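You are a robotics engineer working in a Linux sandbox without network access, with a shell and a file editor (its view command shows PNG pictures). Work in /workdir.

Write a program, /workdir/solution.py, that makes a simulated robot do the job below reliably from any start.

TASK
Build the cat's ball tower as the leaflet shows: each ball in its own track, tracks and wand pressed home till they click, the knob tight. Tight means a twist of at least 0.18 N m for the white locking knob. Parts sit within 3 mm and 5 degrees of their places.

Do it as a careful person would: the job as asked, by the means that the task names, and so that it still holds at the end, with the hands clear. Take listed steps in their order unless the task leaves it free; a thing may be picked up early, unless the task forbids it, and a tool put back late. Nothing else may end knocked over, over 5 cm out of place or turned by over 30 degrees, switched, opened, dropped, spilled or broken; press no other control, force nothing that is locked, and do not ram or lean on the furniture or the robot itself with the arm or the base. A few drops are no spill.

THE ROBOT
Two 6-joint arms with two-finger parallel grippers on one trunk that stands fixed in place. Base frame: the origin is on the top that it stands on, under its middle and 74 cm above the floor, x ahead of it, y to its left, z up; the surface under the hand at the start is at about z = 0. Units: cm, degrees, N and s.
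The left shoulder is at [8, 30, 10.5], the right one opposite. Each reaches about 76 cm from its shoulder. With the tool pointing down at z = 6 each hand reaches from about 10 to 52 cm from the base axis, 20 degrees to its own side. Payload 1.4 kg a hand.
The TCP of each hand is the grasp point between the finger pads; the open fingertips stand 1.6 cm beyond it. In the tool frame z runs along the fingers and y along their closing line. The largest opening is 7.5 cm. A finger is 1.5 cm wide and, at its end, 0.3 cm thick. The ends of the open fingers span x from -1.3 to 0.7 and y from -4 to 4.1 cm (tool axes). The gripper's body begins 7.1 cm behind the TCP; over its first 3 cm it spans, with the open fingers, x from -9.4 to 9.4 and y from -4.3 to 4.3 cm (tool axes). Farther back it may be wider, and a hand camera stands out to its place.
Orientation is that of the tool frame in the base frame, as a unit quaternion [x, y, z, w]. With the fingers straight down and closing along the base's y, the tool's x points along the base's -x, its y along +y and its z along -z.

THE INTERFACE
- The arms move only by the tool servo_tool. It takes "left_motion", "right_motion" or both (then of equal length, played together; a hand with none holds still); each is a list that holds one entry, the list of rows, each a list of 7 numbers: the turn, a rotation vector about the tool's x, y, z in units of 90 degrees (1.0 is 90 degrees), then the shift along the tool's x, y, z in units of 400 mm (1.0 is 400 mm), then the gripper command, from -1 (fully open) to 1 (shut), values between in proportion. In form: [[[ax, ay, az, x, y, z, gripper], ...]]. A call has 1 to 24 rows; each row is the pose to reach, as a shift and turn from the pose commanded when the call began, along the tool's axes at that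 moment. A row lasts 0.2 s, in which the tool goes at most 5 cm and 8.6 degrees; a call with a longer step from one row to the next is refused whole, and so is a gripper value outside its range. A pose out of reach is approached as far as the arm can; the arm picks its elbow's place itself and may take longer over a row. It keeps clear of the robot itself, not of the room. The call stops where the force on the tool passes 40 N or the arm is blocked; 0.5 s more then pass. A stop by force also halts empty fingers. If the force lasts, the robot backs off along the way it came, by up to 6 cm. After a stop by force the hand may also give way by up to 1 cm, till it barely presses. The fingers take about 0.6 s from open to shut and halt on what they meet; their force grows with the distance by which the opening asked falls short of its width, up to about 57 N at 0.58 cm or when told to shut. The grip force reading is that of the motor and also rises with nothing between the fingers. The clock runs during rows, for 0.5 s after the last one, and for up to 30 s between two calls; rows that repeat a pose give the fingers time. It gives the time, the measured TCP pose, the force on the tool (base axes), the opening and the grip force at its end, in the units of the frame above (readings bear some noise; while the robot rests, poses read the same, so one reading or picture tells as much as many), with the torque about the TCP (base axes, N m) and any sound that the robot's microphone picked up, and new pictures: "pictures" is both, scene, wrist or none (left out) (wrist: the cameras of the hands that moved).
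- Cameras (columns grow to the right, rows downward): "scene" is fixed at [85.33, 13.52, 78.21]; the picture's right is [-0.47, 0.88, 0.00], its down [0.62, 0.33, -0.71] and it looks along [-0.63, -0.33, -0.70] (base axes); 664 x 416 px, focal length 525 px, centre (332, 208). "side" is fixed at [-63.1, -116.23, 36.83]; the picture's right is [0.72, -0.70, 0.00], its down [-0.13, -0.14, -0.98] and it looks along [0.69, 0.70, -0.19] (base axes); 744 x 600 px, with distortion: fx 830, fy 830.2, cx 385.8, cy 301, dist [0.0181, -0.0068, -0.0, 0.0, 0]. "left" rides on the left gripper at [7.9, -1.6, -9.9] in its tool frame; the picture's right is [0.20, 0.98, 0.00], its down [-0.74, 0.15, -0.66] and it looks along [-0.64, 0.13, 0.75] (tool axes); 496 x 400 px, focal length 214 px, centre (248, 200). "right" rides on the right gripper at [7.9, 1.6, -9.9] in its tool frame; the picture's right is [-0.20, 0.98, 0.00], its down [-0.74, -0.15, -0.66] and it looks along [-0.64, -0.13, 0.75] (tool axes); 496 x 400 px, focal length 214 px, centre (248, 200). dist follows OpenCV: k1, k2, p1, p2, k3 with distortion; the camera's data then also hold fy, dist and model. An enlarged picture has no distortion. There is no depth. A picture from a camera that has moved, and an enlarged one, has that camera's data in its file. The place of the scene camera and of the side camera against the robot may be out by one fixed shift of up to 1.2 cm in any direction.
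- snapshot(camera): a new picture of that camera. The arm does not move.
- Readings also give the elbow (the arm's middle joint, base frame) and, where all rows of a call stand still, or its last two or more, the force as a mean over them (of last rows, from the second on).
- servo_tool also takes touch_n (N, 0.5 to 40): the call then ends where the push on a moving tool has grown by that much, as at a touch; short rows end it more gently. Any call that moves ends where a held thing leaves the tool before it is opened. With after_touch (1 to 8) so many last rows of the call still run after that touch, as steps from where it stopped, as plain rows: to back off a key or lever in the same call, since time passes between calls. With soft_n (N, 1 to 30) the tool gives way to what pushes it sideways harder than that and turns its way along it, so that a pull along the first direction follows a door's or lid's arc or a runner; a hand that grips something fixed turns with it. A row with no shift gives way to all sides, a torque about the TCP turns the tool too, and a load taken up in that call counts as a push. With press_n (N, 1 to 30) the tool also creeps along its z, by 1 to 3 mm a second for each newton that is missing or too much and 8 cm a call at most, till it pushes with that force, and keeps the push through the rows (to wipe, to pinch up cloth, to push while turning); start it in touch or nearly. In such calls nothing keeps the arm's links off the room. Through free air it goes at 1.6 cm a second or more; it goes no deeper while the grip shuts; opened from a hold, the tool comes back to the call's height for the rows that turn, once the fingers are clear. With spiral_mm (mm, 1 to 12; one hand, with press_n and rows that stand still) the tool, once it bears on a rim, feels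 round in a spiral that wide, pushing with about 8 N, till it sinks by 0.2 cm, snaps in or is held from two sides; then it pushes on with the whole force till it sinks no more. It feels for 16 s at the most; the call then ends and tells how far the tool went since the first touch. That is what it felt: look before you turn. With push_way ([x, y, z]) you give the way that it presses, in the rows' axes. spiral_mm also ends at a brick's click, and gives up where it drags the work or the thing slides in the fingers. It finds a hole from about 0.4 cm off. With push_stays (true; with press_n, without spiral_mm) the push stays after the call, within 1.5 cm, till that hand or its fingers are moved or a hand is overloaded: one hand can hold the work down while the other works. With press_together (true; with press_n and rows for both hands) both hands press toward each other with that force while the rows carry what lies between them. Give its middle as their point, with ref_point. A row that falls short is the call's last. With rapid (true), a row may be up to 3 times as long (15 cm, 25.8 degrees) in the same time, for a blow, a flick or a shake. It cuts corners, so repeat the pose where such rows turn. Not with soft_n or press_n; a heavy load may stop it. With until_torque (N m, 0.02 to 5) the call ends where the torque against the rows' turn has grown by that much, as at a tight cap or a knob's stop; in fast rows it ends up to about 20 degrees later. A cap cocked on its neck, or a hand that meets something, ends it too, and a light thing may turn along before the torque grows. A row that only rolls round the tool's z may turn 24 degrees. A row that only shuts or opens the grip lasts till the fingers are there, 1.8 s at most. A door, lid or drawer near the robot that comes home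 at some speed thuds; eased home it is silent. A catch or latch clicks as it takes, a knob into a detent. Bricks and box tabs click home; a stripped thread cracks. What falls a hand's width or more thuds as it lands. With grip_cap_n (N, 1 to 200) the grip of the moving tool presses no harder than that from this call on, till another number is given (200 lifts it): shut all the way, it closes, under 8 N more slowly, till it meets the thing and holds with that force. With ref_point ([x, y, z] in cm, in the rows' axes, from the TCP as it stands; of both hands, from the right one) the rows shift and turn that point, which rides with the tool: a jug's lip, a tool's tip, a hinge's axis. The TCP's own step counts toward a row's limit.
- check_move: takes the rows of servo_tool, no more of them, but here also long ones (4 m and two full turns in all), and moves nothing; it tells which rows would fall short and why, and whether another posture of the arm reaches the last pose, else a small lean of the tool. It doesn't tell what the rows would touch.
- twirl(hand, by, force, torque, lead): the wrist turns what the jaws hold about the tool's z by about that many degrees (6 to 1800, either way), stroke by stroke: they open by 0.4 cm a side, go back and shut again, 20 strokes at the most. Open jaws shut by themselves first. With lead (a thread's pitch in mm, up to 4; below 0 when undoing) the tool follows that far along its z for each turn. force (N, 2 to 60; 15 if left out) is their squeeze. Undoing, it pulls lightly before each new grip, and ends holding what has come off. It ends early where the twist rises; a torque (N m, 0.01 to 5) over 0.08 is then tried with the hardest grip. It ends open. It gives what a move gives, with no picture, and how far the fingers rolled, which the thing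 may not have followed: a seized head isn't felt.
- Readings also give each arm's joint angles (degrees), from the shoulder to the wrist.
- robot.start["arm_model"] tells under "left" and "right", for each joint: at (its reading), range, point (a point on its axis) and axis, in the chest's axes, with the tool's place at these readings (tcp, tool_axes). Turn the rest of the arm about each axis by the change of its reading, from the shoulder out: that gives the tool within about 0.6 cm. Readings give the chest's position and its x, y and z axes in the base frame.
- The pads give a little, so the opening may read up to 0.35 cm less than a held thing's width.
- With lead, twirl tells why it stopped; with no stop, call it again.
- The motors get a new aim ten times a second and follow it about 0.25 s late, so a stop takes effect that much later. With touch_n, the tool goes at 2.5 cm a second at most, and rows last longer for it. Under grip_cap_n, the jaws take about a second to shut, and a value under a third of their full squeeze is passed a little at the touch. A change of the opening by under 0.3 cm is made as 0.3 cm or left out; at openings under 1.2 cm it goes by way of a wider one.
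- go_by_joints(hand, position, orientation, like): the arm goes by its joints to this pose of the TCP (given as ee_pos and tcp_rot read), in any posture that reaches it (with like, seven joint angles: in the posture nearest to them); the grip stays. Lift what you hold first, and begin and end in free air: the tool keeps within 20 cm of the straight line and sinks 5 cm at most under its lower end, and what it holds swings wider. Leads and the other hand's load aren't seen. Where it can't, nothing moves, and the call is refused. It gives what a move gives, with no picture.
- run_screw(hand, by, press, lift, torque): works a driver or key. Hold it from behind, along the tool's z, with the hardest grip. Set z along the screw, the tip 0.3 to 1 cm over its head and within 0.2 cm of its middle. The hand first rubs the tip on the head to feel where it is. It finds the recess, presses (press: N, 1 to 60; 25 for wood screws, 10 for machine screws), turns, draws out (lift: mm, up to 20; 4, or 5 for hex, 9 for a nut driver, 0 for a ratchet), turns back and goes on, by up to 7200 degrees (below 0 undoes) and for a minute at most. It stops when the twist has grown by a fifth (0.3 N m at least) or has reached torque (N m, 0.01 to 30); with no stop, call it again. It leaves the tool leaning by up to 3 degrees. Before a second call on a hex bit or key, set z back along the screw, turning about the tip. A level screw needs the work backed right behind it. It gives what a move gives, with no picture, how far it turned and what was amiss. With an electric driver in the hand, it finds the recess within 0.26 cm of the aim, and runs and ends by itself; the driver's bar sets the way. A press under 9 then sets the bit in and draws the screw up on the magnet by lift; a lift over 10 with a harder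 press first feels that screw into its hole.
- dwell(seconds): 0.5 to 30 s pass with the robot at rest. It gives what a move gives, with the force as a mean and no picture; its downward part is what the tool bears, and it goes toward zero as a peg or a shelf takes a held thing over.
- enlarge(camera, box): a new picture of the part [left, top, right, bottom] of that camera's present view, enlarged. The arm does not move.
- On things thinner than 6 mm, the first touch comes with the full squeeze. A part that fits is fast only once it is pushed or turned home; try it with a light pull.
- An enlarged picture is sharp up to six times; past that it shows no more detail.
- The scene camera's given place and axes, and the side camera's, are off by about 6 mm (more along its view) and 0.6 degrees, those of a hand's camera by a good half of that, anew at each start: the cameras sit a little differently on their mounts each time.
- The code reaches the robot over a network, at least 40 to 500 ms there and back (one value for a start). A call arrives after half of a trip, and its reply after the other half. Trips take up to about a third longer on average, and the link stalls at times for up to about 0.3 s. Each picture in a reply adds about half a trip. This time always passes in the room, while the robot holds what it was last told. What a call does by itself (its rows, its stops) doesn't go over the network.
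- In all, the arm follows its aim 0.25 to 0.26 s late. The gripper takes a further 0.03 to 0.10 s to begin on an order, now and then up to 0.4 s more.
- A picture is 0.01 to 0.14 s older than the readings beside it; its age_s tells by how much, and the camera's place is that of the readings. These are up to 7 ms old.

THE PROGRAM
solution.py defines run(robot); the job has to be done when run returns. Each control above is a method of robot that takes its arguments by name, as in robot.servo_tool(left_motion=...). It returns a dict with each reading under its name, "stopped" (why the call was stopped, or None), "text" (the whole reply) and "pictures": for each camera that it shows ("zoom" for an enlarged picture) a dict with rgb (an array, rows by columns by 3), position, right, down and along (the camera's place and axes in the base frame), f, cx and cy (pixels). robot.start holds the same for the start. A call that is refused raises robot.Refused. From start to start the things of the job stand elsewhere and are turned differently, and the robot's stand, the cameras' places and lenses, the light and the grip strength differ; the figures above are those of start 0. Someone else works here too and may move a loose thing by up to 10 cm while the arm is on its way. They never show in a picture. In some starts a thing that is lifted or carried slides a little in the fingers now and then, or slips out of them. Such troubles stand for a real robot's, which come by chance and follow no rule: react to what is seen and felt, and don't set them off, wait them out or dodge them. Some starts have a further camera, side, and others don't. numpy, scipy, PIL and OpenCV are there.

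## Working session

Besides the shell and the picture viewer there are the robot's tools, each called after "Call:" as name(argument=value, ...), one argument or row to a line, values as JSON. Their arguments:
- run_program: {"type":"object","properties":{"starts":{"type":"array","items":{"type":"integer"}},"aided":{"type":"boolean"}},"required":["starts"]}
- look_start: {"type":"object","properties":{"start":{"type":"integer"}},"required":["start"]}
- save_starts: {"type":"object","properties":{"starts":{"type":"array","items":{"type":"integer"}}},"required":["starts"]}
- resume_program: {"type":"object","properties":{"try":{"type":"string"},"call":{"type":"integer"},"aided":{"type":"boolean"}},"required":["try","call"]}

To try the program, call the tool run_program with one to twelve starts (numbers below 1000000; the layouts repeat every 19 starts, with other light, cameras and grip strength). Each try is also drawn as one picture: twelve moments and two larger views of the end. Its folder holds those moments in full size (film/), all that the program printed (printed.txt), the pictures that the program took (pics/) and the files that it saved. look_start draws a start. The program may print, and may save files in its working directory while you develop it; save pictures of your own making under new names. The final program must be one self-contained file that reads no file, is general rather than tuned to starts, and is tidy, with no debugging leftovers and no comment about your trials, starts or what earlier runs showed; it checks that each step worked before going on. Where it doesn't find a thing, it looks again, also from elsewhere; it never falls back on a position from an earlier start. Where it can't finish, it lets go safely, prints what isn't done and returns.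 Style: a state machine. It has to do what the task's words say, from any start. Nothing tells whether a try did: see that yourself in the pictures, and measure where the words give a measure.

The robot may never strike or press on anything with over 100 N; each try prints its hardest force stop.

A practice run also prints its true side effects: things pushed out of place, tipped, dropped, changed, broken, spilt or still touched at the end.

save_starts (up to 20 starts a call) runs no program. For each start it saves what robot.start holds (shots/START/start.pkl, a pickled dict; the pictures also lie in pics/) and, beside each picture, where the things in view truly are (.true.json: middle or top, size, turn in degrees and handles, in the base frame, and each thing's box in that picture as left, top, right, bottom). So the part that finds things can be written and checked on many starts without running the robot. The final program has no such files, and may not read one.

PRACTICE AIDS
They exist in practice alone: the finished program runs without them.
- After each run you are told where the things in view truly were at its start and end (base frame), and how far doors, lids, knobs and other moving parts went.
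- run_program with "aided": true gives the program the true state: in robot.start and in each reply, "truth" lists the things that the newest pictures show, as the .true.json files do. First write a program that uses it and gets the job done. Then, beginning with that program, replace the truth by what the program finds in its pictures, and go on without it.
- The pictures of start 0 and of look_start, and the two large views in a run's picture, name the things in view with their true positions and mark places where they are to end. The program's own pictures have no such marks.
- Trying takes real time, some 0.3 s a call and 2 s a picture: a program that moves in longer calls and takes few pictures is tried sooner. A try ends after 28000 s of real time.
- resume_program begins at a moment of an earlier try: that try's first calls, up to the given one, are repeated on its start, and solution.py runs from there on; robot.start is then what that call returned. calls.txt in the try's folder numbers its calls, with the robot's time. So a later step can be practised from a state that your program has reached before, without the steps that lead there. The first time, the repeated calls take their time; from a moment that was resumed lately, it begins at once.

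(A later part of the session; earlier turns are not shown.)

```bash
cd /workdir/dev; cat p3_vision.py
```

```text
# ---------------------------------------------------------------- shapes

class Turned:
    """A turned solid about its z axis. The profile (radius, height) runs from its underside upwards."""

    CELL = 0.02

    def __init__(self, colour, profile):
        self.colour, self.profile = colour, np.array(profile, float)
        self.radius, self.top = self.profile.max(0)
        self.bottom = self.profile[:, 1].min()
        closed = np.vstack([[0, self.profile[0, 1]], self.profile, [0, self.profile[-1, 1]]]) - [0, self.bottom]
        solid = np.zeros((int((self.top - self.bottom) / self.CELL) + 6, int(self.radius / self.CELL) + 4), np.uint8)
        cv2.fillPoly(solid, [np.round(closed / self.CELL + [0, 2]).astype(np.int32)], 1)
        self.solid = cv2.erode(solid, np.ones((3, 3), np.uint8)) > 0

    def raised(self, height):
        return Turned(self.colour, self.profile + [0, height])

    def lumps(self, eye):
        """Point sets whose convex hulls make up the solid."""
        rings = [ring_points(radius, height, np.arange(48) * np.pi / 24) for radius, height in self.profile]
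        return [np.vstack(pair) for pair in zip(rings, rings[1:])]

    def edges(self, eye):
        """Points and tangents of the corners and side lines that are in view from the eye."""
        points, tangents = [], []
        for index, (radius, height) in enumerate(self.profile):
            count = int(np.clip(18 * radius, 20, 110))
            angles = (np.arange(count) + 0.37 * index) * 2 * np.pi / count
            points.append(ring_points(radius, height, angles))
            tangents.append(ring_points(1.0, 0.0, angles + np.pi / 2))
        bearing, distance = np.arctan2(eye[1], eye[0]), np.hypot(eye[0], eye[1])
        for (radius, low), (upper_radius, high) in zip(self.profile, self.profile[1:]):
            if radius == upper_radius and high > low + 0.5 and distance > radius:
                heights = np.arange(low + 0.15, high - 0.1, 0.2)
                for side in (-1, 1):
                    points.append(ring_points(radius, heights, bearing + side * np.arccos(radius / distance)))
                    tangents.append(np.tile(UP, (len(heights), 1)))
        points, tangents = np.vstack(points), np.vstack(tangents)
        march = points[:, None] + unit(eye - points)[:, None] * np.geomspace(0.05, 16, 70)[:, None]
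        rows = np.clip(np.round((march[..., 2] - self.bottom) / self.CELL + 2), 0, self.solid.shape[0] - 1)
        columns = np.minimum(np.round(np.hypot(march[..., 0], march[..., 1]) / self.CELL), self.solid.shape[1] - 1)
        seen = ~self.solid[rows.astype(int), columns.astype(int)].any(1)
        return points[seen], tangents[seen]


class Pin(Turned):
    """A piece that may be sunk in a hole: it hides things, but its edges can't be relied on."""

    def edges(self, eye):
        return np.zeros((0, 3)), np.zeros((0, 3))


class Ball:
    def __init__(self, colour, radius, height):
        self.colour, self.radius, self.centre = colour, radius, height * UP
        self.top, self.bottom = height + radius, height - radius

    def raised(self, height):
        return Ball(self.colour, self.radius, self.centre[2] + height)

    def lumps(self, eye):
        return [self.edges(eye)[0]]

    def edges(self, eye):
        share = self.radius / np.linalg.norm(eye - self.centre)
        facing, angles = swing(UP, unit(eye - self.centre)), np.arange(60) * np.pi / 30
        rim = ring_points(self.radius * np.sqrt(1 - share ** 2), self.radius * share, angles)
        return self.centre + rim @ facing.T, ring_points(1.0, 0.0, angles + np.pi / 2) @ facing.T


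def ring_points(radius, height, angle):
    return np.stack(np.broadcast_arrays(radius * np.cos(angle), radius * np.sin(angle), height), -1)


def track_profile(radius, rim, floor, peg, peg_top, peg_chamfer):
    """A dish with a rim, a ball channel, a platform, a hub and a peg."""
    chamfer, inner, platform, hub, hub_top = 0.12, radius - 0.35, radius - 3.75, 2.1, floor + 4.2
    return [(radius, 0.1), (radius, rim - chamfer), (radius - chamfer, rim), (inner + chamfer, rim),
            (inner, rim - chamfer), (inner, floor), (platform, floor), (platform, floor + 1 - chamfer),
            (platform - chamfer, floor + 1), (hub, floor + 1), (hub, hub_top - chamfer), (hub - chamfer, hub_top),
            (peg, hub_top), (peg, peg_top - peg_chamfer), (peg - peg_chamfer, peg_top)]


SHAPES = {
    "foot": [Turned("purple", track_profile(8.85, 1.9, 0.7, 1.29, 5.9, 0.2))],
    "teal track": [Turned("teal", track_profile(7.65, 1.6, 0.4, 1.29, 5.6, 0.2))],
    "orange track": [Turned("orange", track_profile(6.45, 1.6, 0.4, 0.5, 7.4, 0.1))],
    "cover": [Turned("blue", [(5.2, 0), (5.2, 0.3), (1.8, 0.8), (1.8, 1.7), (1.7, 1.8), (0.625, 1.8)])],
    "knob": [Turned("white", [(1.65, 0), (1.7, 0.05), (1.7, 2.45), (1.65, 2.5), (0.3, 2.5)])],
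    "wand": [Pin("red", [(0.28, 0), (0.28, 1.0)]), Turned("red", [(0.7, 1.0), (0.7, 2.45), (0.6, 2.55)]), Ball("red", 1.2, 7.8)],
    "yellow ball": [Ball("yellow", 1.75, 1.75)],
    "pink ball": [Ball("pink", 1.75, 1.75)],
    "green ball": [Ball("green", 1.75, 1.75)],
}

# Middle and half width of the hue (degrees), and least saturation.
COLOURS = {"red": (2, 10, 0.35), "orange": (23, 11, 0.27), "yellow": (52, 17, 0.27), "green": (131, 20, 0.33),
           "teal": (182, 17, 0.22), "blue": (220, 19, 0.22), "purple": (270, 22, 0.2), "pink": (326, 24, 0.22)}

# A finger's outline in the tool frame, y counted outwards from its pad: from its back, over its tip, to its far side.
FINGER = np.array([(0.66, 2.09, -4.6), (0.64, 0.69, -1.24), (0.63, 0.22, 1.44), (0.6, 0.0, 1.42),
                   (-0.53, -0.07, 1.23), (-4.45, 0.18, -2.99)])


def finger_points(outline, gap, side):
    return (np.asarray(outline) + [0, gap / 2, 0]) * [1, side, 1]


def hand_lumps(gap):
    """The fingers and the gripper's body, as the hand camera sees them."""
    finger = [*FINGER, (0.8, 0.1, -7.0), (0.8, 2.5, -5.4), (0.8, 2.5, -7.5), (-8.0, 0.3, -7.0)]
    body = [(x, y, z) for x in (-9.0, 1.8) for y in (-5.0, 5.0) for z in (-7.0, -12.0)]
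    return [finger_points(finger, gap, -1), finger_points(finger, gap, 1), np.array(body)]


# ---------------------------------------------------------------- pictures

class Picture:
    """A picture with its camera's pose, and a mask of what hides the table in it."""

    def __init__(self, data):
        axes = Rotation.from_matrix(np.array([data["right"], data["down"], data["along"]]).T).as_matrix()
        self.camera = pose(axes, data["position"])
        self.f, self.centre = data["f"], np.array([data["cx"], data["cy"]]) - 0.5
        self.rgb = cv2.GaussianBlur(np.asarray(data["rgb"], np.float32), (0, 0), 0.7)
        self.hsv = cv2.cvtColor(self.rgb, cv2.COLOR_RGB2HSV)
        self.hidden = np.zeros(self.rgb.shape[:2], np.float32)
        self.tints = {}

    def blend(self, pictures):
        self.rgb = np.mean([picture.rgb for picture in pictures], 0)
        self.hsv = cv2.cvtColor(self.rgb, cv2.COLOR_RGB2HSV)

    def project(self, points):
        local = carry(inverse(self.camera), points)
        return self.f * local[..., :2] / np.maximum(local[..., 2:], 0.3) + self.centre

    def scale(self, point):
        """Pixels for a cm at that place."""
        return self.f / max(carry(inverse(self.camera), point)[2], 3.0)

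    def tint(self, colour):
        """How surely each pixel has that colour, from 0 to 1."""
        if colour not in self.tints:
            hue, saturation, value = np.moveaxis(self.hsv, 2, 0)
            if colour == "white":
                level = np.log(value + 20) / np.log(2.0) - 8.1
                self.tints[colour] = (1 + level / 1.5) * np.clip((0.4 - saturation) / 0.1, 0.7, 1)
            else:
                middle, width, least = COLOURS[colour]
                off = np.abs((hue - middle + 180) % 360 - 180)
                least = least * np.interp(value, (225, 250), (1, 0.55)).astype(np.float32)
                self.tints[colour] = (np.clip((width - off) / 4 + 0.5, 0, 1) * np.clip((saturation - least) / 0.1 + 0.5, 0, 1)
                                      * np.clip(value / 12 - 1, 0, 1))
        return self.tints[colour]

    def mask(self, lumps, frame):
        result = np.zeros(self.hidden.shape, np.float32)
        for lump in lumps:
            pixels = np.round(16 * np.clip(self.project(carry(frame, lump)), -4000, 4000)).astype(np.int32)
            cv2.fillConvexPoly(result, cv2.convexHull(pixels), 1.0, shift=4)
        return result

    def shape_mask(self, shapes, frame):
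        eye = carry(inverse(frame), self.camera[:3, 3])
        return self.mask([lump for shape in shapes for lump in shape.lumps(eye)], frame)

    def hide(self, mask, margin):
        self.hidden = np.maximum(self.hidden, grown(mask, margin))

    def normals(self, points, tangents):
        pixels = self.project(points)
        along = unit(self.project(points + 0.02 * tangents) - pixels)
        return pixels, np.c_[along[:, 1], -along[:, 0]]

    def edge_strength(self, pixels, normals):
        step = np.linalg.norm(sample(self.rgb, pixels + normals) - sample(self.rgb, pixels - normals), axis=-1)
        return step / (sample(self.hsv[..., 2], pixels) + 40)

    def nearest_edges(self, pixels, normals, reach):
        """The offset of the nearest clear edge along each normal, and how far it can be trusted."""
        offsets = np.arange(-reach - 0.5, reach + 0.6, 0.5)
        strength = self.edge_strength(pixels[:, None] + normals[:, None] * offsets[:, None], 0.8 * normals[:, None])
        return peaks(strength, offsets, np.sqrt(np.minimum(strength, 0.3)) * np.exp(-2.5 * (offsets / reach) ** 2), 0.12)

    def best_shift(self, points, tangents, reach):
        """The shift, up to the reach along each axis, that best lays the points on edges of the picture."""
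        normals, best = self.normals(points, tangents)[1], np.zeros(3)
        if len(points):
            cube, step = np.stack(np.meshgrid(*[np.arange(-8, 9)] * 3), -1).reshape(-1, 3), np.asarray(reach) / 8
            for _ in range(3):
                shifts, width = best + step * cube, max(0.8 * step.max() * self.scale(points.mean(0)), 0.8)
                strength = self.edge_strength(self.project(points + shifts[:, None]), width * normals)
                merit = np.sqrt(np.minimum(strength, 0.5)).mean(1) - 0.02 * ((shifts / reach) ** 2).sum(1)
                best, step = shifts[merit.argmax()], step / 3.5
        return best

    def colour_edges(self, colour, pixels, outward, reach):
        """The offset along each outward normal at which the colour ends, and how far it can be trusted."""
        offsets = np.linspace(-reach, reach, 31)
        places = pixels[:, None] + outward[:, None] * offsets[:, None]
        steps = np.array([1.0, 2.0, 3.5]) * max(1.0, reach / 12)
        tint = self.tint(colour)
        drop = np.mean([sample(tint, places - step * outward[:, None]) - sample(tint, places + step * outward[:, None])
                        for step in steps], 0)
        drop *= 1 - sample(self.hidden, places + steps[-1] * outward[:, None], 1.0)
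        return peaks(drop, offsets, drop * np.exp(-0.7 * (offsets / reach) ** 2), 0.8)


def sample(image, pixels, outside=0.0):
    flat = np.asarray(pixels, np.float32).reshape(-1, 2)
    padded = np.zeros((-(-max(len(flat), 1) // 1024) * 1024, 2), np.float32)
    padded[:len(flat)] = flat
    values = cv2.remap(image, padded.reshape(-1, 1024, 2), None, cv2.INTER_LINEAR, borderValue=outside)
    return values.reshape(len(padded), -1)[:len(flat)].reshape(np.shape(pixels)[:-1] + image.shape[2:])


def grown(mask, margin):
    size = 2 * int(round(abs(margin))) + 1
    return (cv2.dilate if margin > 0 else cv2.erode)(mask, cv2.getStructuringElement(cv2.MORPH_ELLIPSE, (size, size)))


def peaks(values, offsets, merit, clear):
    """In each row the local maximum of the most merit: its offset, and a weight that is 1 from 'clear' on."""
    is_peak = (values[:, 1:-1] >= values[:, :-2]) & (values[:, 1:-1] > values[:, 2:])
    rows, best = np.arange(len(values)), (is_peak * merit[:, 1:-1]).argmax(1) + 1
    before, peak, after = (values[rows, best + k] for k in (-1, 0, 1))
    between = np.clip(0.5 * (before - after) / np.minimum(before - 2 * peak + after, -1e-6), -0.5, 0.5)
    weight = is_peak[rows, best - 1] * np.clip((peak / clear - 0.25) / 0.75, 0, 1)
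    return offsets[best] + between * (offsets[1] - offsets[0]), weight


# ---------------------------------------------------------------- fitting

def nudged(frame, change):
    """The frame shifted by the first three numbers, and tilted about x and y by the last two."""
    return pose(turn([change[3], change[4], 0.0]) @ frame[:3, :3], frame[:3, 3] + change[:3])


class Fit:
    """Fits a stack of shapes, lowest first, to a picture: place and tilt, each held loosely to a guess.

    spread tells how far the guess may be out: sideways, in height and in tilt.
    riders are shapes that sit loosely on the stack: they only hide a part of it.
    """

    def __init__(self, picture, shapes, guess, spread, riders=()):
        self.picture, self.shapes, self.guess, self.riders = picture, shapes, guess, riders
        self.spread = np.array(spread)[[0, 0, 1, 2, 2]]
        self.change, self.frame = np.zeros(5), guess
        self.scale = picture.scale(carry(guess, (shapes[0].bottom + shapes[-1].top) / 2 * UP))
        starts = []
        if shapes[0].radius < 5:
            self.survey()
            shift = picture.best_shift(carry(guess, self.points), self.tangents @ guess[:3, :3].T, 2 * self.spread[:3])
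            starts.append(np.r_[shift, 0.0, 0.0])
        if shapes[0].colour == "white":
            self.follow_edges(starts.pop())
        else:
            reach = max(2 * spread[0] * self.scale, 5.0)
            while reach > 2.5:
                self.survey()
                self.follow_outline(reach)
                reach *= 0.55
        self.survey()
        starts += self.likely_tilts() if spread[2] > 0.6 * DEG else [self.change]
        self.support = self.follow_edges(max(map(self.follow_edges, starts), key=lambda trial: trial[0])[1])[0]
        doubts = np.sqrt(np.diag(np.linalg.inv(self.certainty)))
        self.doubt, self.tilt_doubt = doubts[:2].max(), doubts[3:].max()
        self.place, self.axis = self.frame[:3, 3], self.frame[:3, 2]
        self.survey()

    def survey(self):
        """Lists the edge points that are in view, and measures how well the colours agree."""
        picture = self.picture
        hidden = np.maximum(picture.hidden, grown(picture.shape_mask(self.riders, self.frame), 1 + 0.15 * self.scale))
        eye = carry(inverse(self.frame), picture.camera[:3, 3])
        self.outlines, found, in_view, coloured, whole = [], [], 0.0, 0.0, 0.0
        for shape in self.shapes[::-1]:
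            mask = picture.shape_mask([shape], self.frame)
            points, tangents = shape.edges(eye)
            pixels, normals = picture.normals(carry(self.frame, points), tangents @ self.frame[:3, :3].T)
            free = sum(sample(hidden, pixels + k * normals, 1.0) for k in (-3, 3)) < 0.01
            side = np.round(sample(mask, pixels - 1.5 * normals) - sample(mask, pixels + 1.5 * normals))
            rim = free & (side != 0)
            self.outlines.append((shape.colour, points[rim], tangents[rim] * side[rim, None]))
            found.append(np.c_[points, tangents][free])
            shown = grown(mask, -1) * (1 - hidden)
            in_view, whole = in_view + shown.sum(), whole + len(points)
            coloured += (shown * np.clip(picture.tint(shape.colour), 0, 1)).sum()
            hidden = np.maximum(hidden, grown(mask, 1))
        self.points, self.tangents = np.hsplit(np.vstack(found), 2)
        self.colour, self.seen = coloured / max(in_view, 1.0), len(self.points) / max(whole, 1.0)

    def view(self, points, tangents):
        """Pixels and normals of the edge points, and how a change of the pose moves them along the normals."""
        pixels, normals = self.picture.normals(carry(self.frame, points), tangents @ self.frame[:3, :3].T)
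        moved = [self.picture.project(carry(nudged(self.frame, step), points)) for step in 1e-3 * np.eye(5)]
        return pixels, normals, np.array([((shift - pixels) * normals).sum(1) / 1e-3 for shift in moved]).T

    def update(self, slopes, offsets, weights, noise, spread):
        """A robust least-squares step. Neighbouring points err alike, so they count for less."""
        step = np.zeros(5)
        for slack in (6, 3, 1.5, 1, 1):
            weight = 0.15 * weights / noise ** 2 / (1 + ((offsets - slopes @ step) / (slack * noise)) ** 2)
            self.certainty = slopes.T @ (slopes * weight[:, None]) + np.diag(spread ** -2.0)
            step = np.linalg.solve(self.certainty, slopes.T @ (weight * offsets) - self.change / spread ** 2)
        self.change = self.change + step
        self.frame = nudged(self.guess, self.change)

    def follow_outline(self, reach):
        parts = []
        for colour, points, tangents in self.outlines:
            pixels, outward, slopes = self.view(points, tangents)
            parts.append(np.column_stack([slopes, *self.picture.colour_edges(colour, pixels, outward, reach)]))
        table = np.vstack(parts)
        self.update(table[:, :5], table[:, 5], table[:, 6], max(reach / 8, 0.7), np.minimum(self.spread, [9, 9, 9, DEG, DEG]))

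    def likely_tilts(self):
        """Changes that keep the outline where it is and best match the inner edges."""
        tilts = np.linspace(-2.2, 2.2, 13) * self.spread[3]
        tilts = np.stack(np.meshgrid(tilts, tilts), -1).reshape(-1, 2)
        steps = np.c_[-tilts @ np.linalg.solve(self.certainty[:3, :3], self.certainty[:3, 3:]).T, tilts]
        pixels, normals, slopes = self.view(self.points, self.tangents)
        strength = self.picture.edge_strength(pixels + normals * (steps @ slopes.T)[..., None], 1.2 * normals)
        merit = np.sqrt(np.minimum(strength, 0.3)).sum(1).astype(np.float32).reshape(13, 13)
        merit *= merit >= cv2.dilate(merit, np.ones((3, 3), np.uint8))
        return [self.change, *(self.change + steps[np.argsort(-merit.ravel())[:3]])]

    def follow_edges(self, change):
        """The share of the edge points that find their edge, and the change that does it."""
        self.change, self.frame = change, nudged(self.guess, change)
        for reach in (3.5, 3, 2.5, 2, 2):
            pixels, normals, slopes = self.view(self.points, self.tangents)
            offsets, weights = self.picture.nearest_edges(pixels, normals, reach)
            self.update(slopes, offsets, weights, reach / 5, self.spread)
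        return (weights * np.exp(-0.5 * (offsets / 0.8) ** 2)).sum() / max(len(weights), 1), self.change


def camera_offset(picture, gap):
    """How far a hand camera, given in the tool frame, sits from its given place, judged by the open fingers."""
    points, tangents = [], []
    for side in (-1, 1):
        outline = finger_points(FINGER, gap, side)
        for first, second, count in zip(outline, outline[1:], (12, 10, 3, 5, 14)):
            points.append(np.linspace(first, second, count + 2)[1:-1])
            tangents.append(np.tile(unit(second - first), (count, 1)))
    points = np.vstack(points)
    normals = picture.normals(points, np.vstack(tangents))[1]
    best, cube = np.zeros(3), np.stack(np.meshgrid(*[np.arange(-10, 11)] * 3), -1).reshape(-1, 3)
    for step, width in ((0.12, 2.0), (0.025, 0.8)):
        offsets = best + step * cube
        strength = picture.edge_strength(picture.project(points - offsets[:, None]), width * normals)
        best = offsets[(np.sqrt(strength).mean(1) - 0.02 * (offsets ** 2).sum(1)).argmax()]
    return best


def search(picture, shape, floor, area):
    """Where on the floor, within the area (least and most x and y), a shape seems to stand: scores and places, best first."""
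    height = floor + (shape.centre[2] if isinstance(shape, Ball) else shape.profile[shape.profile[:, 0] == shape.radius, 1].max())
    cell = shape.radius / 9
    xs, ys = (np.arange(low - 14 * cell, high + 14 * cell, cell) for low, high in area)
    pixels = picture.project(np.stack(np.broadcast_arrays(xs[:, None], ys, height), -1))
    in_view = 1 - sample(picture.hidden, pixels, 1.0)
    tint = sample(picture.tint(shape.colour), pixels) * in_view
    grid = np.mgrid[-14:15, -14:15] / 9
    radii = np.hypot(*grid)

    def mean(region):
        kernel = region.astype(np.float32) / region.sum()
        share = cv2.filter2D(in_view, -1, kernel)
        return cv2.filter2D(tint, -1, kernel) / np.maximum(share, 0.05), np.minimum(share / 0.55, 1)

    ring = (radii >= 1.15) & (radii <= 1.55)
    (inner, inner_share), (around, around_share) = mean((radii >= 0.3) & (radii <= 0.9)), mean(ring)
    if shape.colour == "white":
        # Corners of white things look like a disc from one side only.
        halves = [ring & (grid[0] * np.cos(angle) + grid[1] * np.sin(angle) > 0) for angle in np.arange(8) * np.pi / 4]
        inner, around = 2 * inner, 2 * np.max([mean(half)[0] for half in halves], 0)
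    score = ((inner - around) * inner_share * around_share)[14:-14, 14:-14]
    found = []
    for _ in range(3):
        row, column = np.unravel_index(score.argmax(), score.shape)
        found.append((float(score[row, column]), np.array([xs[row + 14], ys[column + 14], floor])))
        score[max(row - 12, 0):row + 13, max(column - 12, 0):column + 13] = 0
    return found
```

```bash
cd /workdir/dev; cat p4_arm.py
```

```text
# ---------------------------------------------------------------- one arm

STIFFNESS = np.array([80.0, 80.0, 80.0, 10.0, 10.0, 10.0])  # N m for a radian between a joint and its command


class Arm:
    """One hand and its camera. Poses given to it and by it are true ones, as far as it has learnt its errors."""

    def __init__(self, robot, hand):
        self.robot, self.hand = robot, hand
        self.link = Linkage(robot.start["arm_model"][hand], np.array(robot.start["chest position"]))
        self.band = np.radians([0.3, 0.6, 0.85, 0.75, 0.55, 0.5])
        self.lag, self.way = np.zeros(6), np.zeros(6)
        self.opening = WIDE_OPEN
        self.errors = np.zeros(15)
        self.doubt = np.diag(np.r_[np.radians([1, 1, 1, 1.5, 1.5, 1, 1, 1, 1, 1, 0.5, 0.5, 0.3, 0.3]), 0.3] ** 2)
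        self.heard = []
        self.note(robot.start)
        self.lens = Picture(robot.start["pictures"][hand])
        self.given_mount = self.mount = inverse(self.frame) @ self.lens.camera

    # -- what the arm knows of itself

    def note(self, reply):
        def value(name):
            return reply[f"{self.hand}_{name}"]
        self.joints = self.link.solve(pose(Rotation.from_quat(value("tcp_rot")).as_matrix(), value("ee_pos")))
        self.gap, self.force, self.moment = value("finger_gap"), np.array(value("ft_force")), np.array(value("moment"))
        if reply.get("heard"):
            self.heard.append(str(reply["heard"]))
        return reply

    def error_model(self, q):
        """Shift and turn of the tool for each error: joint offsets, sag, a tilted base, and a local rest."""
        slopes, frame = self.link.jacobian(q), self.link.forward(q)
        weight = np.cross(frame[:3, 2], 15 * UP) @ slopes[3:] - slopes[2]
        reach = frame[:3, 3] - np.r_[self.link.base, 0.0]
        base = np.array([np.r_[np.cross(axis, reach), axis] for axis in np.eye(3)[:2]]).T
        local = np.zeros((6, 3))
        local[3:, :2], local[2, 2] = about(2, q[0])[:, :2], 1
        return np.hstack([slopes, slopes[:, 1:5] * weight[1:5] / 25, base, local])

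    def true_pose(self, q):
        frame, error = self.link.forward(q), self.error_model(q) @ self.errors
        return pose(turn(error[3:]) @ frame[:3, :3], frame[:3, 3] + error[:3])

    @property
    def frame(self):
        return self.true_pose(self.joints)

    def solve(self, frame):
        q = self.link.solve(frame)
        for _ in range(2):
            error = self.error_model(q) @ self.errors
            q = self.link.solve(pose(turn(-error[3:]) @ frame[:3, :3], frame[:3, 3] - error[:3]))
        return q

    def learn(self, picture, frame, floor, floor_doubt):
        """Learns from a thing that stands level on a known floor. Tells whether it can be so."""
        model = self.error_model(picture.joints)
        rise = model[2] + np.cross(model[3:].T, frame[:3, 3] - picture.tool[:3, 3])[:, 2]
        slopes = np.vstack([rise, np.cross(model[3:].T, frame[:3, 2]).T[:2]])
        misfit = np.array([floor - frame[2, 3], -frame[0, 2], -frame[1, 2]])
        doubt = self.doubt + np.diag(np.r_[np.zeros(12), 0.2 * DEG, 0.2 * DEG, 0.06] ** 2)
        spread = slopes @ doubt @ slopes.T + np.diag([floor_doubt, 0.25 * DEG, 0.25 * DEG]) ** 2
        if misfit @ np.linalg.solve(spread, misfit) > 30:
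            return False
        gain = doubt @ slopes.T @ np.linalg.inv(spread)
        self.errors, self.doubt = self.errors + gain @ misfit, doubt - gain @ slopes @ doubt
        self.locate(picture)
        return True

    # -- looking

    def locate(self, picture):
        picture.tool = self.true_pose(picture.joints)
        picture.camera = picture.tool @ self.mount

    def picture(self, data):
        picture = Picture(data)
        picture.joints = self.link.solve(picture.camera @ inverse(self.given_mount))
        self.locate(picture)
        picture.hide(picture.mask(hand_lumps(self.gap), picture.tool), 2 + picture.f / 120)
        return picture

    def look(self, points=None):
        """A picture of the whole view, or an enlarged one of the part that holds the points."""
        if points is None:
            return self.picture(self.robot.snapshot(camera=self.hand)["pictures"][self.hand])
        self.lens.camera = self.frame @ self.mount
        pixels, size = self.lens.project(points), np.array(self.lens.hidden.shape[::-1])
        low, high = np.clip(pixels.min(0), 0, size), np.clip(pixels.max(0), 0, size)
        half = size * np.clip(((high - low) / size).max(), 0.25, 1) / 2
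        middle = np.clip((low + high) / 2, half, size - half)
        box = [int(v) for v in (*(middle - half), *(middle + half))]
        return self.picture(self.robot.enlarge(camera=self.hand, box=box)["pictures"]["zoom"])

    def find_mount(self, pictures):
        """Finds the camera's true place from the open fingers, which stand out in the mean of several pictures."""
        self.lens.blend(pictures)
        self.lens.camera = self.given_mount
        self.mount = shifted(self.given_mount, camera_offset(self.lens, self.gap))

    # -- moving

    def send(self, commands, opening, **options):
        """Plays joint commands, the first of which is in force now. Long steps are split."""
        frames = [self.link.forward(commands[0])]
        for first, second in zip(commands, commands[1:]):
            step = inverse(frames[-1]) @ self.link.forward(second)
            count = 1 + int(max(np.linalg.norm(step[:3, 3]) / 4.5, np.linalg.norm(turn_of(step[:3, :3])) / (7.5 * DEG)))
            frames += [self.link.forward(q) for q in np.linspace(first, second, count + 1)[1:]]
        self.opening = opening
        for begin in range(0, len(frames) - 1, 24):
            steps = [inverse(frames[begin]) @ frame for frame in frames[begin + 1:begin + 25]]
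            rows = [[float(v) for v in (*turn_of(step[:3, :3]) / (90 * DEG), *step[:3, 3] / 40, 1 - 2 * opening / WIDE_OPEN)]
                    for step in steps]
            reply = self.note(self.robot.servo_tool(**{f"{self.hand}_motion": [rows]}, **options))
            if reply["stopped"]:
                break
        self.lag = commands[-1] - self.joints
        if reply["stopped"]:
            self.lag, self.way = np.zeros(6), np.zeros(6)
        return reply

    def follow(self, frames, opening=None, touching=False, force=0.0, **options):
        """Goes through the poses. A joint trails its command by a dead band, so the command leads by as much.

        In free air, short moves that reverse a joint show how wide its band is just now.
        A tool that is touching something may also bear down on it with a force.
        """
        start, lead, way = self.joints, np.clip(self.lag - self.spring(self.joints, force), -self.band, self.band), np.zeros(6)
        anchor, commands = start, [start + self.lag]
        for frame in frames:
            change = self.solve(frame) - anchor
            moves = np.abs(change) > np.where(change * lead > 0, 0.02, 0.12) * DEG
            anchor, way = anchor + moves * change, np.where(moves, np.sign(change), way)
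            lead = np.where(moves, way * self.band, lead)
            commands.append(anchor + lead + self.spring(anchor, force))
        reversals, self.way = way * self.way < 0, np.where(way, way, self.way)
        reply = self.send(commands + commands[-1:] * 2, self.opening if opening is None else opening, **options)
        if not touching and self.way.any():
            if np.abs(anchor - start).max() < 8 * DEG:
                excess = np.clip(way * self.lag - self.band, -0.6 * DEG, 0.6 * DEG)
                self.band = np.clip(self.band + 0.2 * reversals * excess, 0.15 * DEG, 1.6 * DEG)
            self.lag = np.where(way, way * self.band, np.clip(self.lag, -self.band, self.band))
        return reply

    def line(self, start, goal, pace):
        """Poses from one to the other, round the arm's base, a pace (cm) apart."""
        ends = []
        for frame in (start, goal):
            heading = self.link.heading(frame[:3, 3])
            ends += [np.array([heading, self.link.radius(frame[:3, 3]), frame[2, 3]]), about(2, -heading) @ frame[:3, :3]]
        first, first_attitude, last, last_attitude = ends
        change, twist = last - first, turn_of(first_attitude.T @ last_attitude)
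        length = max(np.linalg.norm(change * [max(first[1], last[1]), 1, 1]), 25 * np.linalg.norm(twist))
        frames = []
        for share in np.linspace(0, 1, 2 + int(length / pace))[1:]:
            heading, radius, height = first + share * change
            frames.append(pose(about(2, heading) @ first_attitude @ turn(share * twist), self.link.point(heading, radius, height)))
        return frames

    def go(self, goal, pace=2.0, **options):
        return self.follow(self.line(self.frame, goal, pace), **options)

    def settle(self, goal, pace=1.0, within=0.12, **options):
        for _ in range(3):
            reply = self.go(goal, pace, **options)
            if reply["stopped"] or np.linalg.norm(self.frame[:3, 3] - goal[:3, 3]) < within:
                break
        return reply

    def grip(self, opening, rows=4, **options):
        return self.send([self.joints + self.lag] * (rows + 1), opening, **options)

    def spring(self, q, force):
        """How far the commands must lead the joints for the tool to push straight down with that force."""
        return -force * self.link.jacobian(q)[2] / 100 / STIFFNESS

    def bear_down(self, most):
        """Pushes straight down, harder and harder till a sound is heard, and takes the push off again."""
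        start, correction = self.frame, np.zeros(6)
        for force in np.arange(3, most + 1, 3):
            q = self.solve(shifted(start, (self.frame[2, 3] - start[2, 3]) * UP))
            correction += 0.6 * (q - self.joints)
            reply = self.ramp(q + correction + self.spring(q, force), 3)
            if self.heard or reply["stopped"] or np.linalg.norm(self.frame[:2, 3] - start[:2, 3]) > 1.2:
                break
        self.relax()

    def relax(self):
        self.ramp(self.joints, 6)
        self.way = np.zeros(6)

    def ramp(self, command, rows):
        return self.send([*np.linspace(self.joints + self.lag, command, rows + 1), command], self.opening)

    def orbit(self, centre, angle, step):
        """Poses that turn the hand about the vertical through the centre."""
        start = shifted(self.frame, -centre)
        return [shifted(pose(about(2, part)) @ start, centre) for part in np.linspace(0, angle, 2 + int(abs(angle) / step))[1:]]

    def rise(self, height):
        return self.settle(self.leaned(shifted(self.frame, height * UP)), 1.0, 0.8)

    # -- what it can reach

    def ease(self, frame):
        """How easily the arm takes a pose, in degrees: below zero it can't, or its camera comes too near its shoulder."""
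        q = self.solve(frame)
        shoulder, elbow = self.link.chain(q)[0][:2]
        room = np.inf
        for point in carry(frame, [self.given_mount[:3, 3], (0, 0, 0)]):
            along = np.clip(np.dot(point - shoulder, unit(elbow - shoulder)), -self.link.shoulder_up, self.link.upper)
            nearest = shoulder + along * (unit(elbow - shoulder) if along > 0 else UP)
            room = min(room, np.linalg.norm(point - nearest) - 8.5)
        return min(self.link.slack(q) / DEG - 1.5, 3 * room)

    def leaned(self, frame):
        """The pose, leaning out as much more as the arm needs to take it; unchanged if that doesn't help."""
        across = about(2, self.link.heading(frame[:3, 3]))[:, 1]
        for lean in np.arange(0, 60, 3) * DEG:
            trial = pose(turn(-lean * across) @ frame[:3, :3], frame[:3, 3])
            if self.ease(trial) > 0.5:
                return trial
        return frame
```

```bash
cd /workdir/dev; sed -n 1,420p p5_job.py
```

```text
# ---------------------------------------------------------------- the parts

# pad: the point in the tool frame that takes the part's axis at 'height'. width: what the fingers meet there.
# level: the height of the part's underside in the finished tower. lean: how far the hand may lean, in degrees.
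# drop: how far it sinks once it has found its seat. push: the force that it takes. state: the state that fastens it.
Part = namedtuple("Part", "pad height width squeeze level lean drop push state")
PARTS = {
    "yellow ball": Part((-0.15, 0, 0.8), 1.75, 3.5, 30, 0.7, 36, 0.0, 0, "lay_ball"),
    "teal track": Part((-0.2, 0, 0.4), 3.2, 4.2, 60, 4.9, 30, 0.3, 26, "press_home"),
    "pink ball": Part((-0.15, 0, 0.8), 1.75, 3.5, 30, 5.3, 36, 0.0, 0, "lay_ball"),
    "orange track": Part((-0.2, 0, 0.4), 3.2, 4.2, 60, 9.5, 30, 0.3, 26, "press_home"),
    "green ball": Part((-0.15, 0, 0.8), 1.75, 3.5, 30, 9.9, 36, 0.0, 0, "lay_ball"),
    "cover": Part((-0.1, 0, 1.0), 1.45, 3.6, 40, 14.1, 36, 0.4, 0, "lay_cover"),
    "knob": Part((-0.15, 0, 0.6), 1.9, 3.4, 60, 15.9, 40, 0.16, 12, "start_knob"),
    "wand": Part((-0.25, 0, 0.4), 7.8, 2.4, 60, 17.4, 55, 0.28, 20, "press_home"),
}
CHANNELS = {"yellow ball": 6.8, "pink ball": 5.6, "green ball": 4.4}
TABLE = ((8.0, 44.5), (-74.0, 66.0))
TRAY_FLOOR = 0.4
LOOSE_TOP = 9.8
TIGHT = 0.18

HAND_POINTS = np.array([(x, side * y, z) for side in (-1, 1) for x, y, z in (
    (0.6, 3.0, 1.5), (-0.6, 3.0, 1.3), (0.6, 4.2, -1.5), (-3.0, 3.3, -1.5), (0.7, 5.4, -5.0), (-5.0, 3.5, -4.0), (-9.0, 4.3, -7.0),
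    (1.5, 4.3, -7.1), (-3.5, 0.0, -7.1), (1.5, 0.0, -7.1), (5.5, 2.5, -8.0), (9.4, 3.5, -7.5), (9.4, 0.0, -7.5), (10.0, 2.5, -12.0))])


class Trouble(Exception):
    """A step did not work. It names the state that deals with it."""

    def __init__(self, reason, state):
        super().__init__(reason)
        self.state = state


def cage(shapes, frame, margin=0.0):
    """Points round the shapes at their top and bottom."""
    angles = np.arange(16) * np.pi / 8
    rings = []
    for shape in shapes:
        tiers = [(shape.radius, shape.bottom), (shape.radius, shape.top)] if isinstance(shape, Ball) else shape.profile
        rings += [ring_points(radius + margin, height + k * margin / 2, angles) for radius, height in tiers for k in (-1, 1)]
    return carry(frame, np.vstack(rings))


def collides(points, shapes, place, margin):
    radius, height = np.hypot(*(points[:, :2] - place[:2]).T), points[:, 2] - place[2]
    tiers = np.vstack([[(shape.radius, shape.top)] if isinstance(shape, Ball) else shape.profile for shape in shapes])
    return bool(((radius[:, None] < tiers[:, 0] + margin) & (height[:, None] < tiers[:, 1] + min(margin, 1.2))).any())


# ---------------------------------------------------------------- the job

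class Job:
    def __init__(self, robot):
        self.robot = robot
        self.arms = {hand: Arm(robot, hand) for hand in HANDS}
        self.arm = self.arms["right"]
        self.places, self.hints, self.built = {}, {}, []
        self.name = self.held = self.origin = None
        self.lean = self.twist = 0.0
        self.aim, self.torques, self.setbacks = np.zeros(3), [], 0

    def run(self):
        state = "survey"
        while state != "done":
            state = self.step(state)

    def step(self, state):
        try:
            return getattr(self, state)()
        except (Trouble, self.robot.Refused) as trouble:
            print(f"{state}: {trouble}")
            self.setbacks += 1
            if state == "give_up":
                return "done"
            return getattr(trouble, "state", "let_go") if self.setbacks <= 14 else "give_up"

    # -- the scene

    def shapes(self, name):
        """A thing's shapes; the foot carries all that is built on it but the balls."""
        if name != "foot":
            return SHAPES[name]
        return SHAPES[name] + [shape.raised(PARTS[part].level) for part in self.built if part not in CHANNELS for shape in SHAPES[part]]

    def top(self, name):
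        return max(shape.top for shape in self.shapes(name))

    def floor(self, name):
        return {"foot": 0.0, "wand": TRAY_FLOOR + 0.3}.get(name, TRAY_FLOOR)

    def missing(self):
        in_hand = [self.name] if self.held is not None else []
        return [name for name in ("foot", *PARTS) if name not in (*self.places, *self.built, *in_hand)]

    def lose(self, name):
        self.hints[name] = [self.places.pop(name)]
        return Trouble(f"the {name} is not where it was", "search")

    def look(self, arm, points=None):
        """A picture in which what the hand holds counts as hiding the rest."""
        picture = arm.look(points)
        if self.held is not None and arm is self.arm:
            self.hide_part(picture, picture.tool @ self.held, 0.4)
        return picture

    def hide_part(self, picture, frame, margin):
        picture.hide(picture.shape_mask(SHAPES[self.name], frame), margin * picture.scale(frame[:3, 3]))

    def seek(self, picture, name, near=None, within=0.0):
        """Scores and rough places for the thing, from its colour alone, best first."""
        area = TABLE if near is None else [(middle - within, middle + within) for middle in near[:2]]
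        shapes = self.shapes(name)
        marks = [shape for shape in shapes if shape.radius > 5][-2:] or shapes[-1:]
        return sorted((found for mark in marks for found in search(picture, mark, self.floor(name), area)), key=lambda found: -found[0])

    def measure(self, arm, picture, name, rough, spread=None, tiers=(0, 3)):
        """The thing's place from the edges of some of its tiers, or None. Large things also show the arm its errors."""
        shapes, riders = self.shapes(name)[slice(*tiers)], self.shapes(name)[tiers[1]:]
        large = shapes[0].radius > 5
        fit = Fit(picture, shapes, pose(None, rough), spread or ((1.0, 0.7, 2 * DEG) if large else (1.0, 0.3, 0.3 * DEG)), riders)
        if shapes[0].colour == "white":
            sure = fit.support > 0.55
        else:
            sure = fit.support > 0.3 and fit.colour > np.interp(fit.support, (0.5, 0.8), (0.55, 0.3))
        if not sure or fit.doubt > 0.25:
            return None
        seen = inverse(picture.camera) @ fit.frame
        if large and spread is None and fit.tilt_doubt < 0.45 * DEG:
            arm.learn(picture, fit.frame, self.floor(name), 0.08 if name == "foot" else 0.2)
        height = self.top(name) if name == "foot" else PARTS[name].height
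        return carry(picture.camera @ seen, height * UP) - height * UP

    def measure_tower(self, arm, picture, rough, spread=None):
        """The foot's place, or None. Once the knob is on, the cover and the knob stand for the tower."""
        if "knob" not in self.built:
            return self.measure(arm, picture, "foot", rough, spread)
        place = self.measure(arm, picture, "foot", rough, None, (3, 4))
        return self.measure(arm, picture, "foot", rough if place is None else place, None, (4, 5))

    def sight(self, arm, name, guess):
        """The thing's place from an enlarged picture of where it is thought to be, or None."""
        picture = self.look(arm, cage(self.shapes(name), pose(None, guess), 1.5))
        score, rough = self.seek(picture, name, guess, 2.0)[0]
        for start in [rough, guess] if score > 0.3 and name != "knob" else [guess]:
            place = self.measure_tower(arm, picture, start) if name == "foot" else self.measure(arm, picture, name, start)
            if place is not None:
                return place
        return None

    def compare(self, frame):
        """Measures the part, thought to be at that pose, and the tower. Gives the part's true pose and the fit's support."""
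        arm, name, foot = self.arm, self.name, self.places["foot"]
        tower, part = self.shapes("foot"), cage(SHAPES[name], frame, 0.8)
        marks = tower[3:] if name == "wand" else tower[max(len(tower) - 2, 0):]
        picture = arm.look(np.vstack([part, cage(marks, pose(None, foot), 0.6)]))
        close = arm.look(part) if name == "knob" else picture
        fit = self.fit_part(close, frame)
        seen = inverse(close.tool) @ fit.frame
        self.hide_part(picture, fit.frame, 0.2)
        place = self.measure_tower(arm, picture, foot, (0.8, 0.12, 0.25 * DEG) if "track" in name else None)
        if place is None:
            raise self.lose("foot")
        self.places["foot"] = place
        return picture.tool @ seen, fit.support

    def fit_part(self, picture, frame):
        """The part's fit near that pose. Where that is poor, a held part may have swung between the pads."""
        fits, pads = [], picture.tool @ pose(None, PARTS[self.name].pad)
        swings = self.held is not None and self.name not in CHANNELS
        for angle in np.radians([0, 6, -6, 13, -13, 21, -21] if swings else [0]):
            guess = pads @ pose(about(1, angle)) @ inverse(pads) @ frame
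            fits.append(Fit(picture, SHAPES[self.name], guess, (0.4, 0.4, 0.1 * DEG if self.name in CHANNELS else 2 * DEG)))
            if fits[-1].support > (0.48 if SHAPES[self.name][0].radius > 5 else 0.6):
                break
        return max(fits, key=lambda fit: fit.support)

    def inspect(self):
        """Measures the held part and the tower. Gives the part's offset from its seat."""
        self.check_hold()
        frame, support = self.compare(self.arm.frame @ self.held)
        if support > (0.45 if self.name in CHANNELS else 0.25):
            self.held = inverse(self.arm.frame) @ frame
        elif self.name not in CHANNELS:
            raise Trouble(f"the {self.name} is not seen in the fingers", "let_go")
        return carry(self.arm.frame, self.held[:3, 3]) - self.seat(self.arm, self.name)

    def holding(self):
        return -0.55 < self.arm.gap - PARTS[self.name].width < 0.25

    def check_hold(self):
        if not self.holding():
            raise Trouble(f"the {self.name} is not in the fingers", "let_go")

    # -- getting about

    def envelope(self, arm, frame):
        points = HAND_POINTS
        if self.held is not None and arm is self.arm:
            points = np.vstack([points, cage(SHAPES[self.name], self.held)[::2], self.held[:3, 3]])
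        return carry(frame, points)

    def obstructed(self, points, margin, spare=()):
        return any(collides(points, self.shapes(name), place, margin) for name, place in self.places.items() if name not in spare)

    def over_tower(self, points):
        """Whether the points clear the tower, even if it has been pushed a good way."""
        if "foot" in self.places:
            return not collides(points, self.shapes("foot"), self.places["foot"], 8.0)
        return points[:, 2].min() > self.top("foot") + 1.2

    def travel(self, arm, goal, **options):
        """Up, over everything, and down to the goal."""
        start = arm.frame
        if np.linalg.norm(start[:2, 3] - goal[:2, 3]) < 2.5 and angle_between(start[:3, 2], goal[:3, 2]) < 12 * DEG:
            return arm.go(goal, 1.5, **options)
        for height in max(start[2, 3], goal[2, 3]) + np.arange(0, 30, 1.5):
            tops = [arm.leaned(shifted(frame, (height - frame[2, 3]) * UP)) for frame in (start, goal)]
            across = arm.line(*tops, 2.5)
            swept = np.vstack([self.envelope(arm, frame) for frame in [tops[0], *across]])
            if swept[:, 2].min() > LOOSE_TOP + 0.8 and self.over_tower(swept):
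                across = [arm.leaned(frame) for frame in across]
                return arm.follow(arm.line(start, tops[0], 1.8) + across + arm.line(tops[1], goal, 1.8), **options)
        raise Trouble("there is no clear way for the hand", "give_up")

    def lookout(self, arm, position, twist=0.0):
        """A pose to look from, over that position and clear of all things."""
        frame = arm.link.aimed(np.r_[position[:2], 16.5], 4 * DEG, twist)
        while not (self.envelope(arm, frame)[:, 2].min() > LOOSE_TOP + 0.8 and self.over_tower(self.envelope(arm, frame))):
            frame = shifted(frame, UP)
        return arm.leaned(frame)

    def vantage(self, place):
        """The hand and the lookout that have the best view of a place; a free hand sees more."""
        options = []
        for arm in self.arms.values():
            for twist in np.radians([0, 45, -45, 90, -90]):
                for back in (2, 7, 13, 20, 28):
                    position = place - ring_points(back, 0.0, arm.link.heading(place) + twist)
                    if 13 < arm.link.radius(position) < 44 and position[0] < TABLE[0][1] - 4:
                        facing = arm.link.heading(place) + twist - arm.link.heading(position)
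                        frame = self.lookout(arm, position, facing)
                        ray = carry(inverse(frame @ arm.mount), place)
                        cost = angle_between(ray, (0, -0.35, 1)) / DEG + np.linalg.norm(ray) + abs(facing) / DEG / 12
                        if arm.ease(frame) > 0:
                            options.append((cost + 15 * (self.held is not None and arm is self.arm), len(options), arm, frame))
        return min(options)[2:] if options else None

    def park(self, arm):
        goal = self.lookout(arm, arm.link.point((70 if arm.hand == "left" else -70) * DEG, 25, 0))
        if np.linalg.norm(arm.frame[:3, 3] - goal[:3, 3]) > 4:
            self.travel(arm, goal)

    def make_room(self, arm):
        for other in self.arms.values():
            if other is not arm:
                self.park(other)

    # -- planning

    def hold_pose(self, arm, name, place, lean, twist=0.0):
        """The tool's pose when it holds the part upright with its underside at that place."""
        part = PARTS[name]
        return arm.link.aimed(place + part.height * UP, lean, twist) @ pose(None, -np.array(part.pad))

    def seat(self, arm, name):
        """Where the part's underside is to end. A ball goes to the near side of its channel if there is room for the hand."""
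        foot = self.places["foot"]
        side = np.pi if arm.link.radius(foot) > 27 else 0.0
        return foot + PARTS[name].level * UP + ring_points(CHANNELS.get(name, 0.0), 0.0, arm.link.heading(foot) + side)

    def upright_at(self, place):
        """The tool's pose that holds the part upright at that place, as it now sits in the fingers."""
        rotation = self.hold_pose(self.arm, self.name, place, self.lean, self.twist)[:3, :3]
        if self.name not in CHANNELS:
            rotation = swing(rotation @ self.held[:3, 2], UP) @ rotation
        return pose(rotation, place - rotation @ self.held[:3, 3])

    def over_seat(self, lift):
        return self.upright_at(self.seat(self.arm, self.name) + self.aim + lift * UP)

    def approach_height(self, name):
        """How far over its grip the hand is clear of the part."""
        return self.top(name) - PARTS[name].height + 2.2

    def entry_height(self, name):
        """How far over its seat the part first touches the tower."""
        return 1.2 if name in CHANNELS else self.top("foot") - PARTS[name].level

    def plan(self, name):
        """Hand, lean and twist that suit both the place where the part lies and its seat."""
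        options = []
        for arm in self.arms.values():
            for lean in np.arange(0, PARTS[name].lean + 1, 2) * DEG:
                seated = self.hold_pose(arm, name, self.seat(arm, name), lean)
                q = arm.solve(seated)
                pushed = arm.true_pose(q + arm.spring(q, PARTS[name].push))
                ease = min(arm.ease(seated), arm.ease(pushed) + 1, arm.ease(shifted(seated, (self.entry_height(name) + 1.0) * UP)))
                for twist in np.radians([0, 25, -25, 50, -50]) if ease > -3 else []:
                    grasp = self.hold_pose(arm, name, self.places[name], lean, twist)
                    points = carry(grasp, HAND_POINTS)
                    if points[:, 2][HAND_POINTS[:, 2] < -5].min() > 2.2 and not self.obstructed(points, 0.6, [name]):
                        both = min(ease, arm.ease(grasp), arm.ease(shifted(grasp, self.approach_height(name) * UP)))
                        far = arm.link.radius(self.places[name]) + arm.link.radius(self.places["foot"])
                        options.append((min(both, 4.0) * 3 - (lean + abs(twist) / 2) / DEG / 4 - far / 8, both, arm.hand, lean, twist))
                        if both > 0:
                            break
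        return max(options, default=None)

    def sweep(self, arm, lean):
        """The least and the most twist with which the hand can hold the knob on its stud."""
        limits = []
        for sign in (-1, 1):
            twist = 0.0
            while twist < 52 * DEG and all(
                    arm.ease(self.hold_pose(arm, "knob", self.seat(arm, "knob") + lift * UP, lean, sign * (twist + 5 * DEG))) > 2
                    for lift in (0.0, 1.5)):
                twist += 5 * DEG
            limits.append(sign * twist)
        return limits

    # -- states: finding things

    def survey(self):
        """Both hands look over the table from five sides, and learn their errors from the large parts."""
        sightings = {}
        for arm in self.arms.values():
            sign, pictures = (1 if arm.hand == "left" else -1), []
            for heading in sign * np.radians([-56, -28, 0, 28, 56]):
                self.travel(arm, self.lookout(arm, arm.link.point(heading, 21, 0)))
                pictures.append(self.robot.snapshot(camera=arm.hand)["pictures"][arm.hand])
            arm.find_mount([Picture(data) for data in (*pictures, self.robot.start["pictures"][arm.hand])])
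            self.park(arm)
            pictures = [arm.picture(data) for data in pictures]
            for name in sorted(self.missing(), key=lambda name: -SHAPES[name][0].radius):
                for picture in pictures:
                    arm.locate(picture)
                    score, rough = self.seek(picture, name)[0]
                    distance = np.linalg.norm(rough - picture.camera[:3, 3])
                    if score > 0.35 and distance < 55:
                        place = None if name == "knob" else self.measure(arm, picture, name, rough)
                        sightings.setdefault(name, []).append((place is not None, score - distance / 100, tuple(rough if place is None else place)))
        for name, found in sightings.items():
            found.sort(reverse=True)
            self.hints[name] = [np.array(place) for _, _, place in found[:4]]
            if found[0][0]:
                self.places[name] = self.hints[name][0]
        return "search"

    def places_to_search(self):
        """Where things were last seen, then where the scene camera suspects them, then all over the table."""
        for name in self.missing():
            yield from (hint for hint in self.hints.get(name, []) if name in self.missing())
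        if self.missing():
            picture = Picture(self.robot.snapshot(camera="scene")["pictures"]["scene"])
            for name in self.missing():
                yield from (hint for score, hint in self.seek(picture, name) if score > 0.3 and name in self.missing())
        for x, order in ((17, 1), (35, -1)):
            yield from (np.array([x, y, 0.0]) for y in np.arange(-66, 67, 14.5)[::order] if self.missing())

    def search(self):
        for arm, frame in filter(None, map(self.vantage, self.places_to_search())):
            self.make_room(arm)
            self.travel(arm, frame)
            picture = self.look(arm)
            for name in self.missing():
                for score, rough in self.seek(picture, name):
                    if name not in self.places and score > 0.33 and np.linalg.norm(rough - picture.camera[:3, 3]) < 45:
                        place = self.sight(arm, name, rough)
                        if place is not None:
                            self.places[name] = place
        for name in {"foot", self.name} & set(self.missing()):
            raise Trouble(f"the {name} can't be found", "give_up")
        return "choose" if self.held is None else "carry_over"

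    # -- states: fetching a part

    def choose(self):
        self.name = next((name for name in PARTS if name not in self.built), None)
        if self.name is None:
            return "finish"
        if {"foot", self.name} & set(self.missing()):
            return "search"
        plan = self.plan(self.name)
        if plan is None:
            raise Trouble(f"no hand can bring the {self.name} to the tower", "give_up")
        _, _, hand, self.lean, self.twist = plan
        self.arm, self.aim = self.arms[hand], np.zeros(3)
        self.make_room(self.arm)
        return "approach"

    def approach(self):
        """Comes down over the part in stages, looking at each."""
        arm, name = self.arm, self.name
        opening = min(PARTS[name].width + 2.6, WIDE_OPEN)
        clear = self.approach_height(name)
        for lift, tolerance in ((clear + 3, 3.5), (clear, 0.8), (0.0, 0.6)):
            last = self.places[name]
            goal = shifted(self.hold_pose(arm, name, last, self.lean, self.twist), lift * UP)
            if lift > clear:
                self.travel(arm, arm.leaned(goal), opening=opening)
            else:
                arm.settle(goal, 0.8, 0.2)
            place = self.sight(arm, name, last)
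            if place is None:
                arm.rise(clear + 3 - lift)
                raise self.lose(name)
            self.places[name] = place
            if np.linalg.norm(place[:2] - last[:2]) > tolerance:
                arm.rise(clear + 3 - lift)
                raise Trouble(f"the {name} has moved", "choose")
        return "grasp"

    def grasp(self):
        arm, name, part = self.arm, self.name, PARTS[self.name]
        self.origin = self.places.pop(name)
        self.take(self.origin)
```

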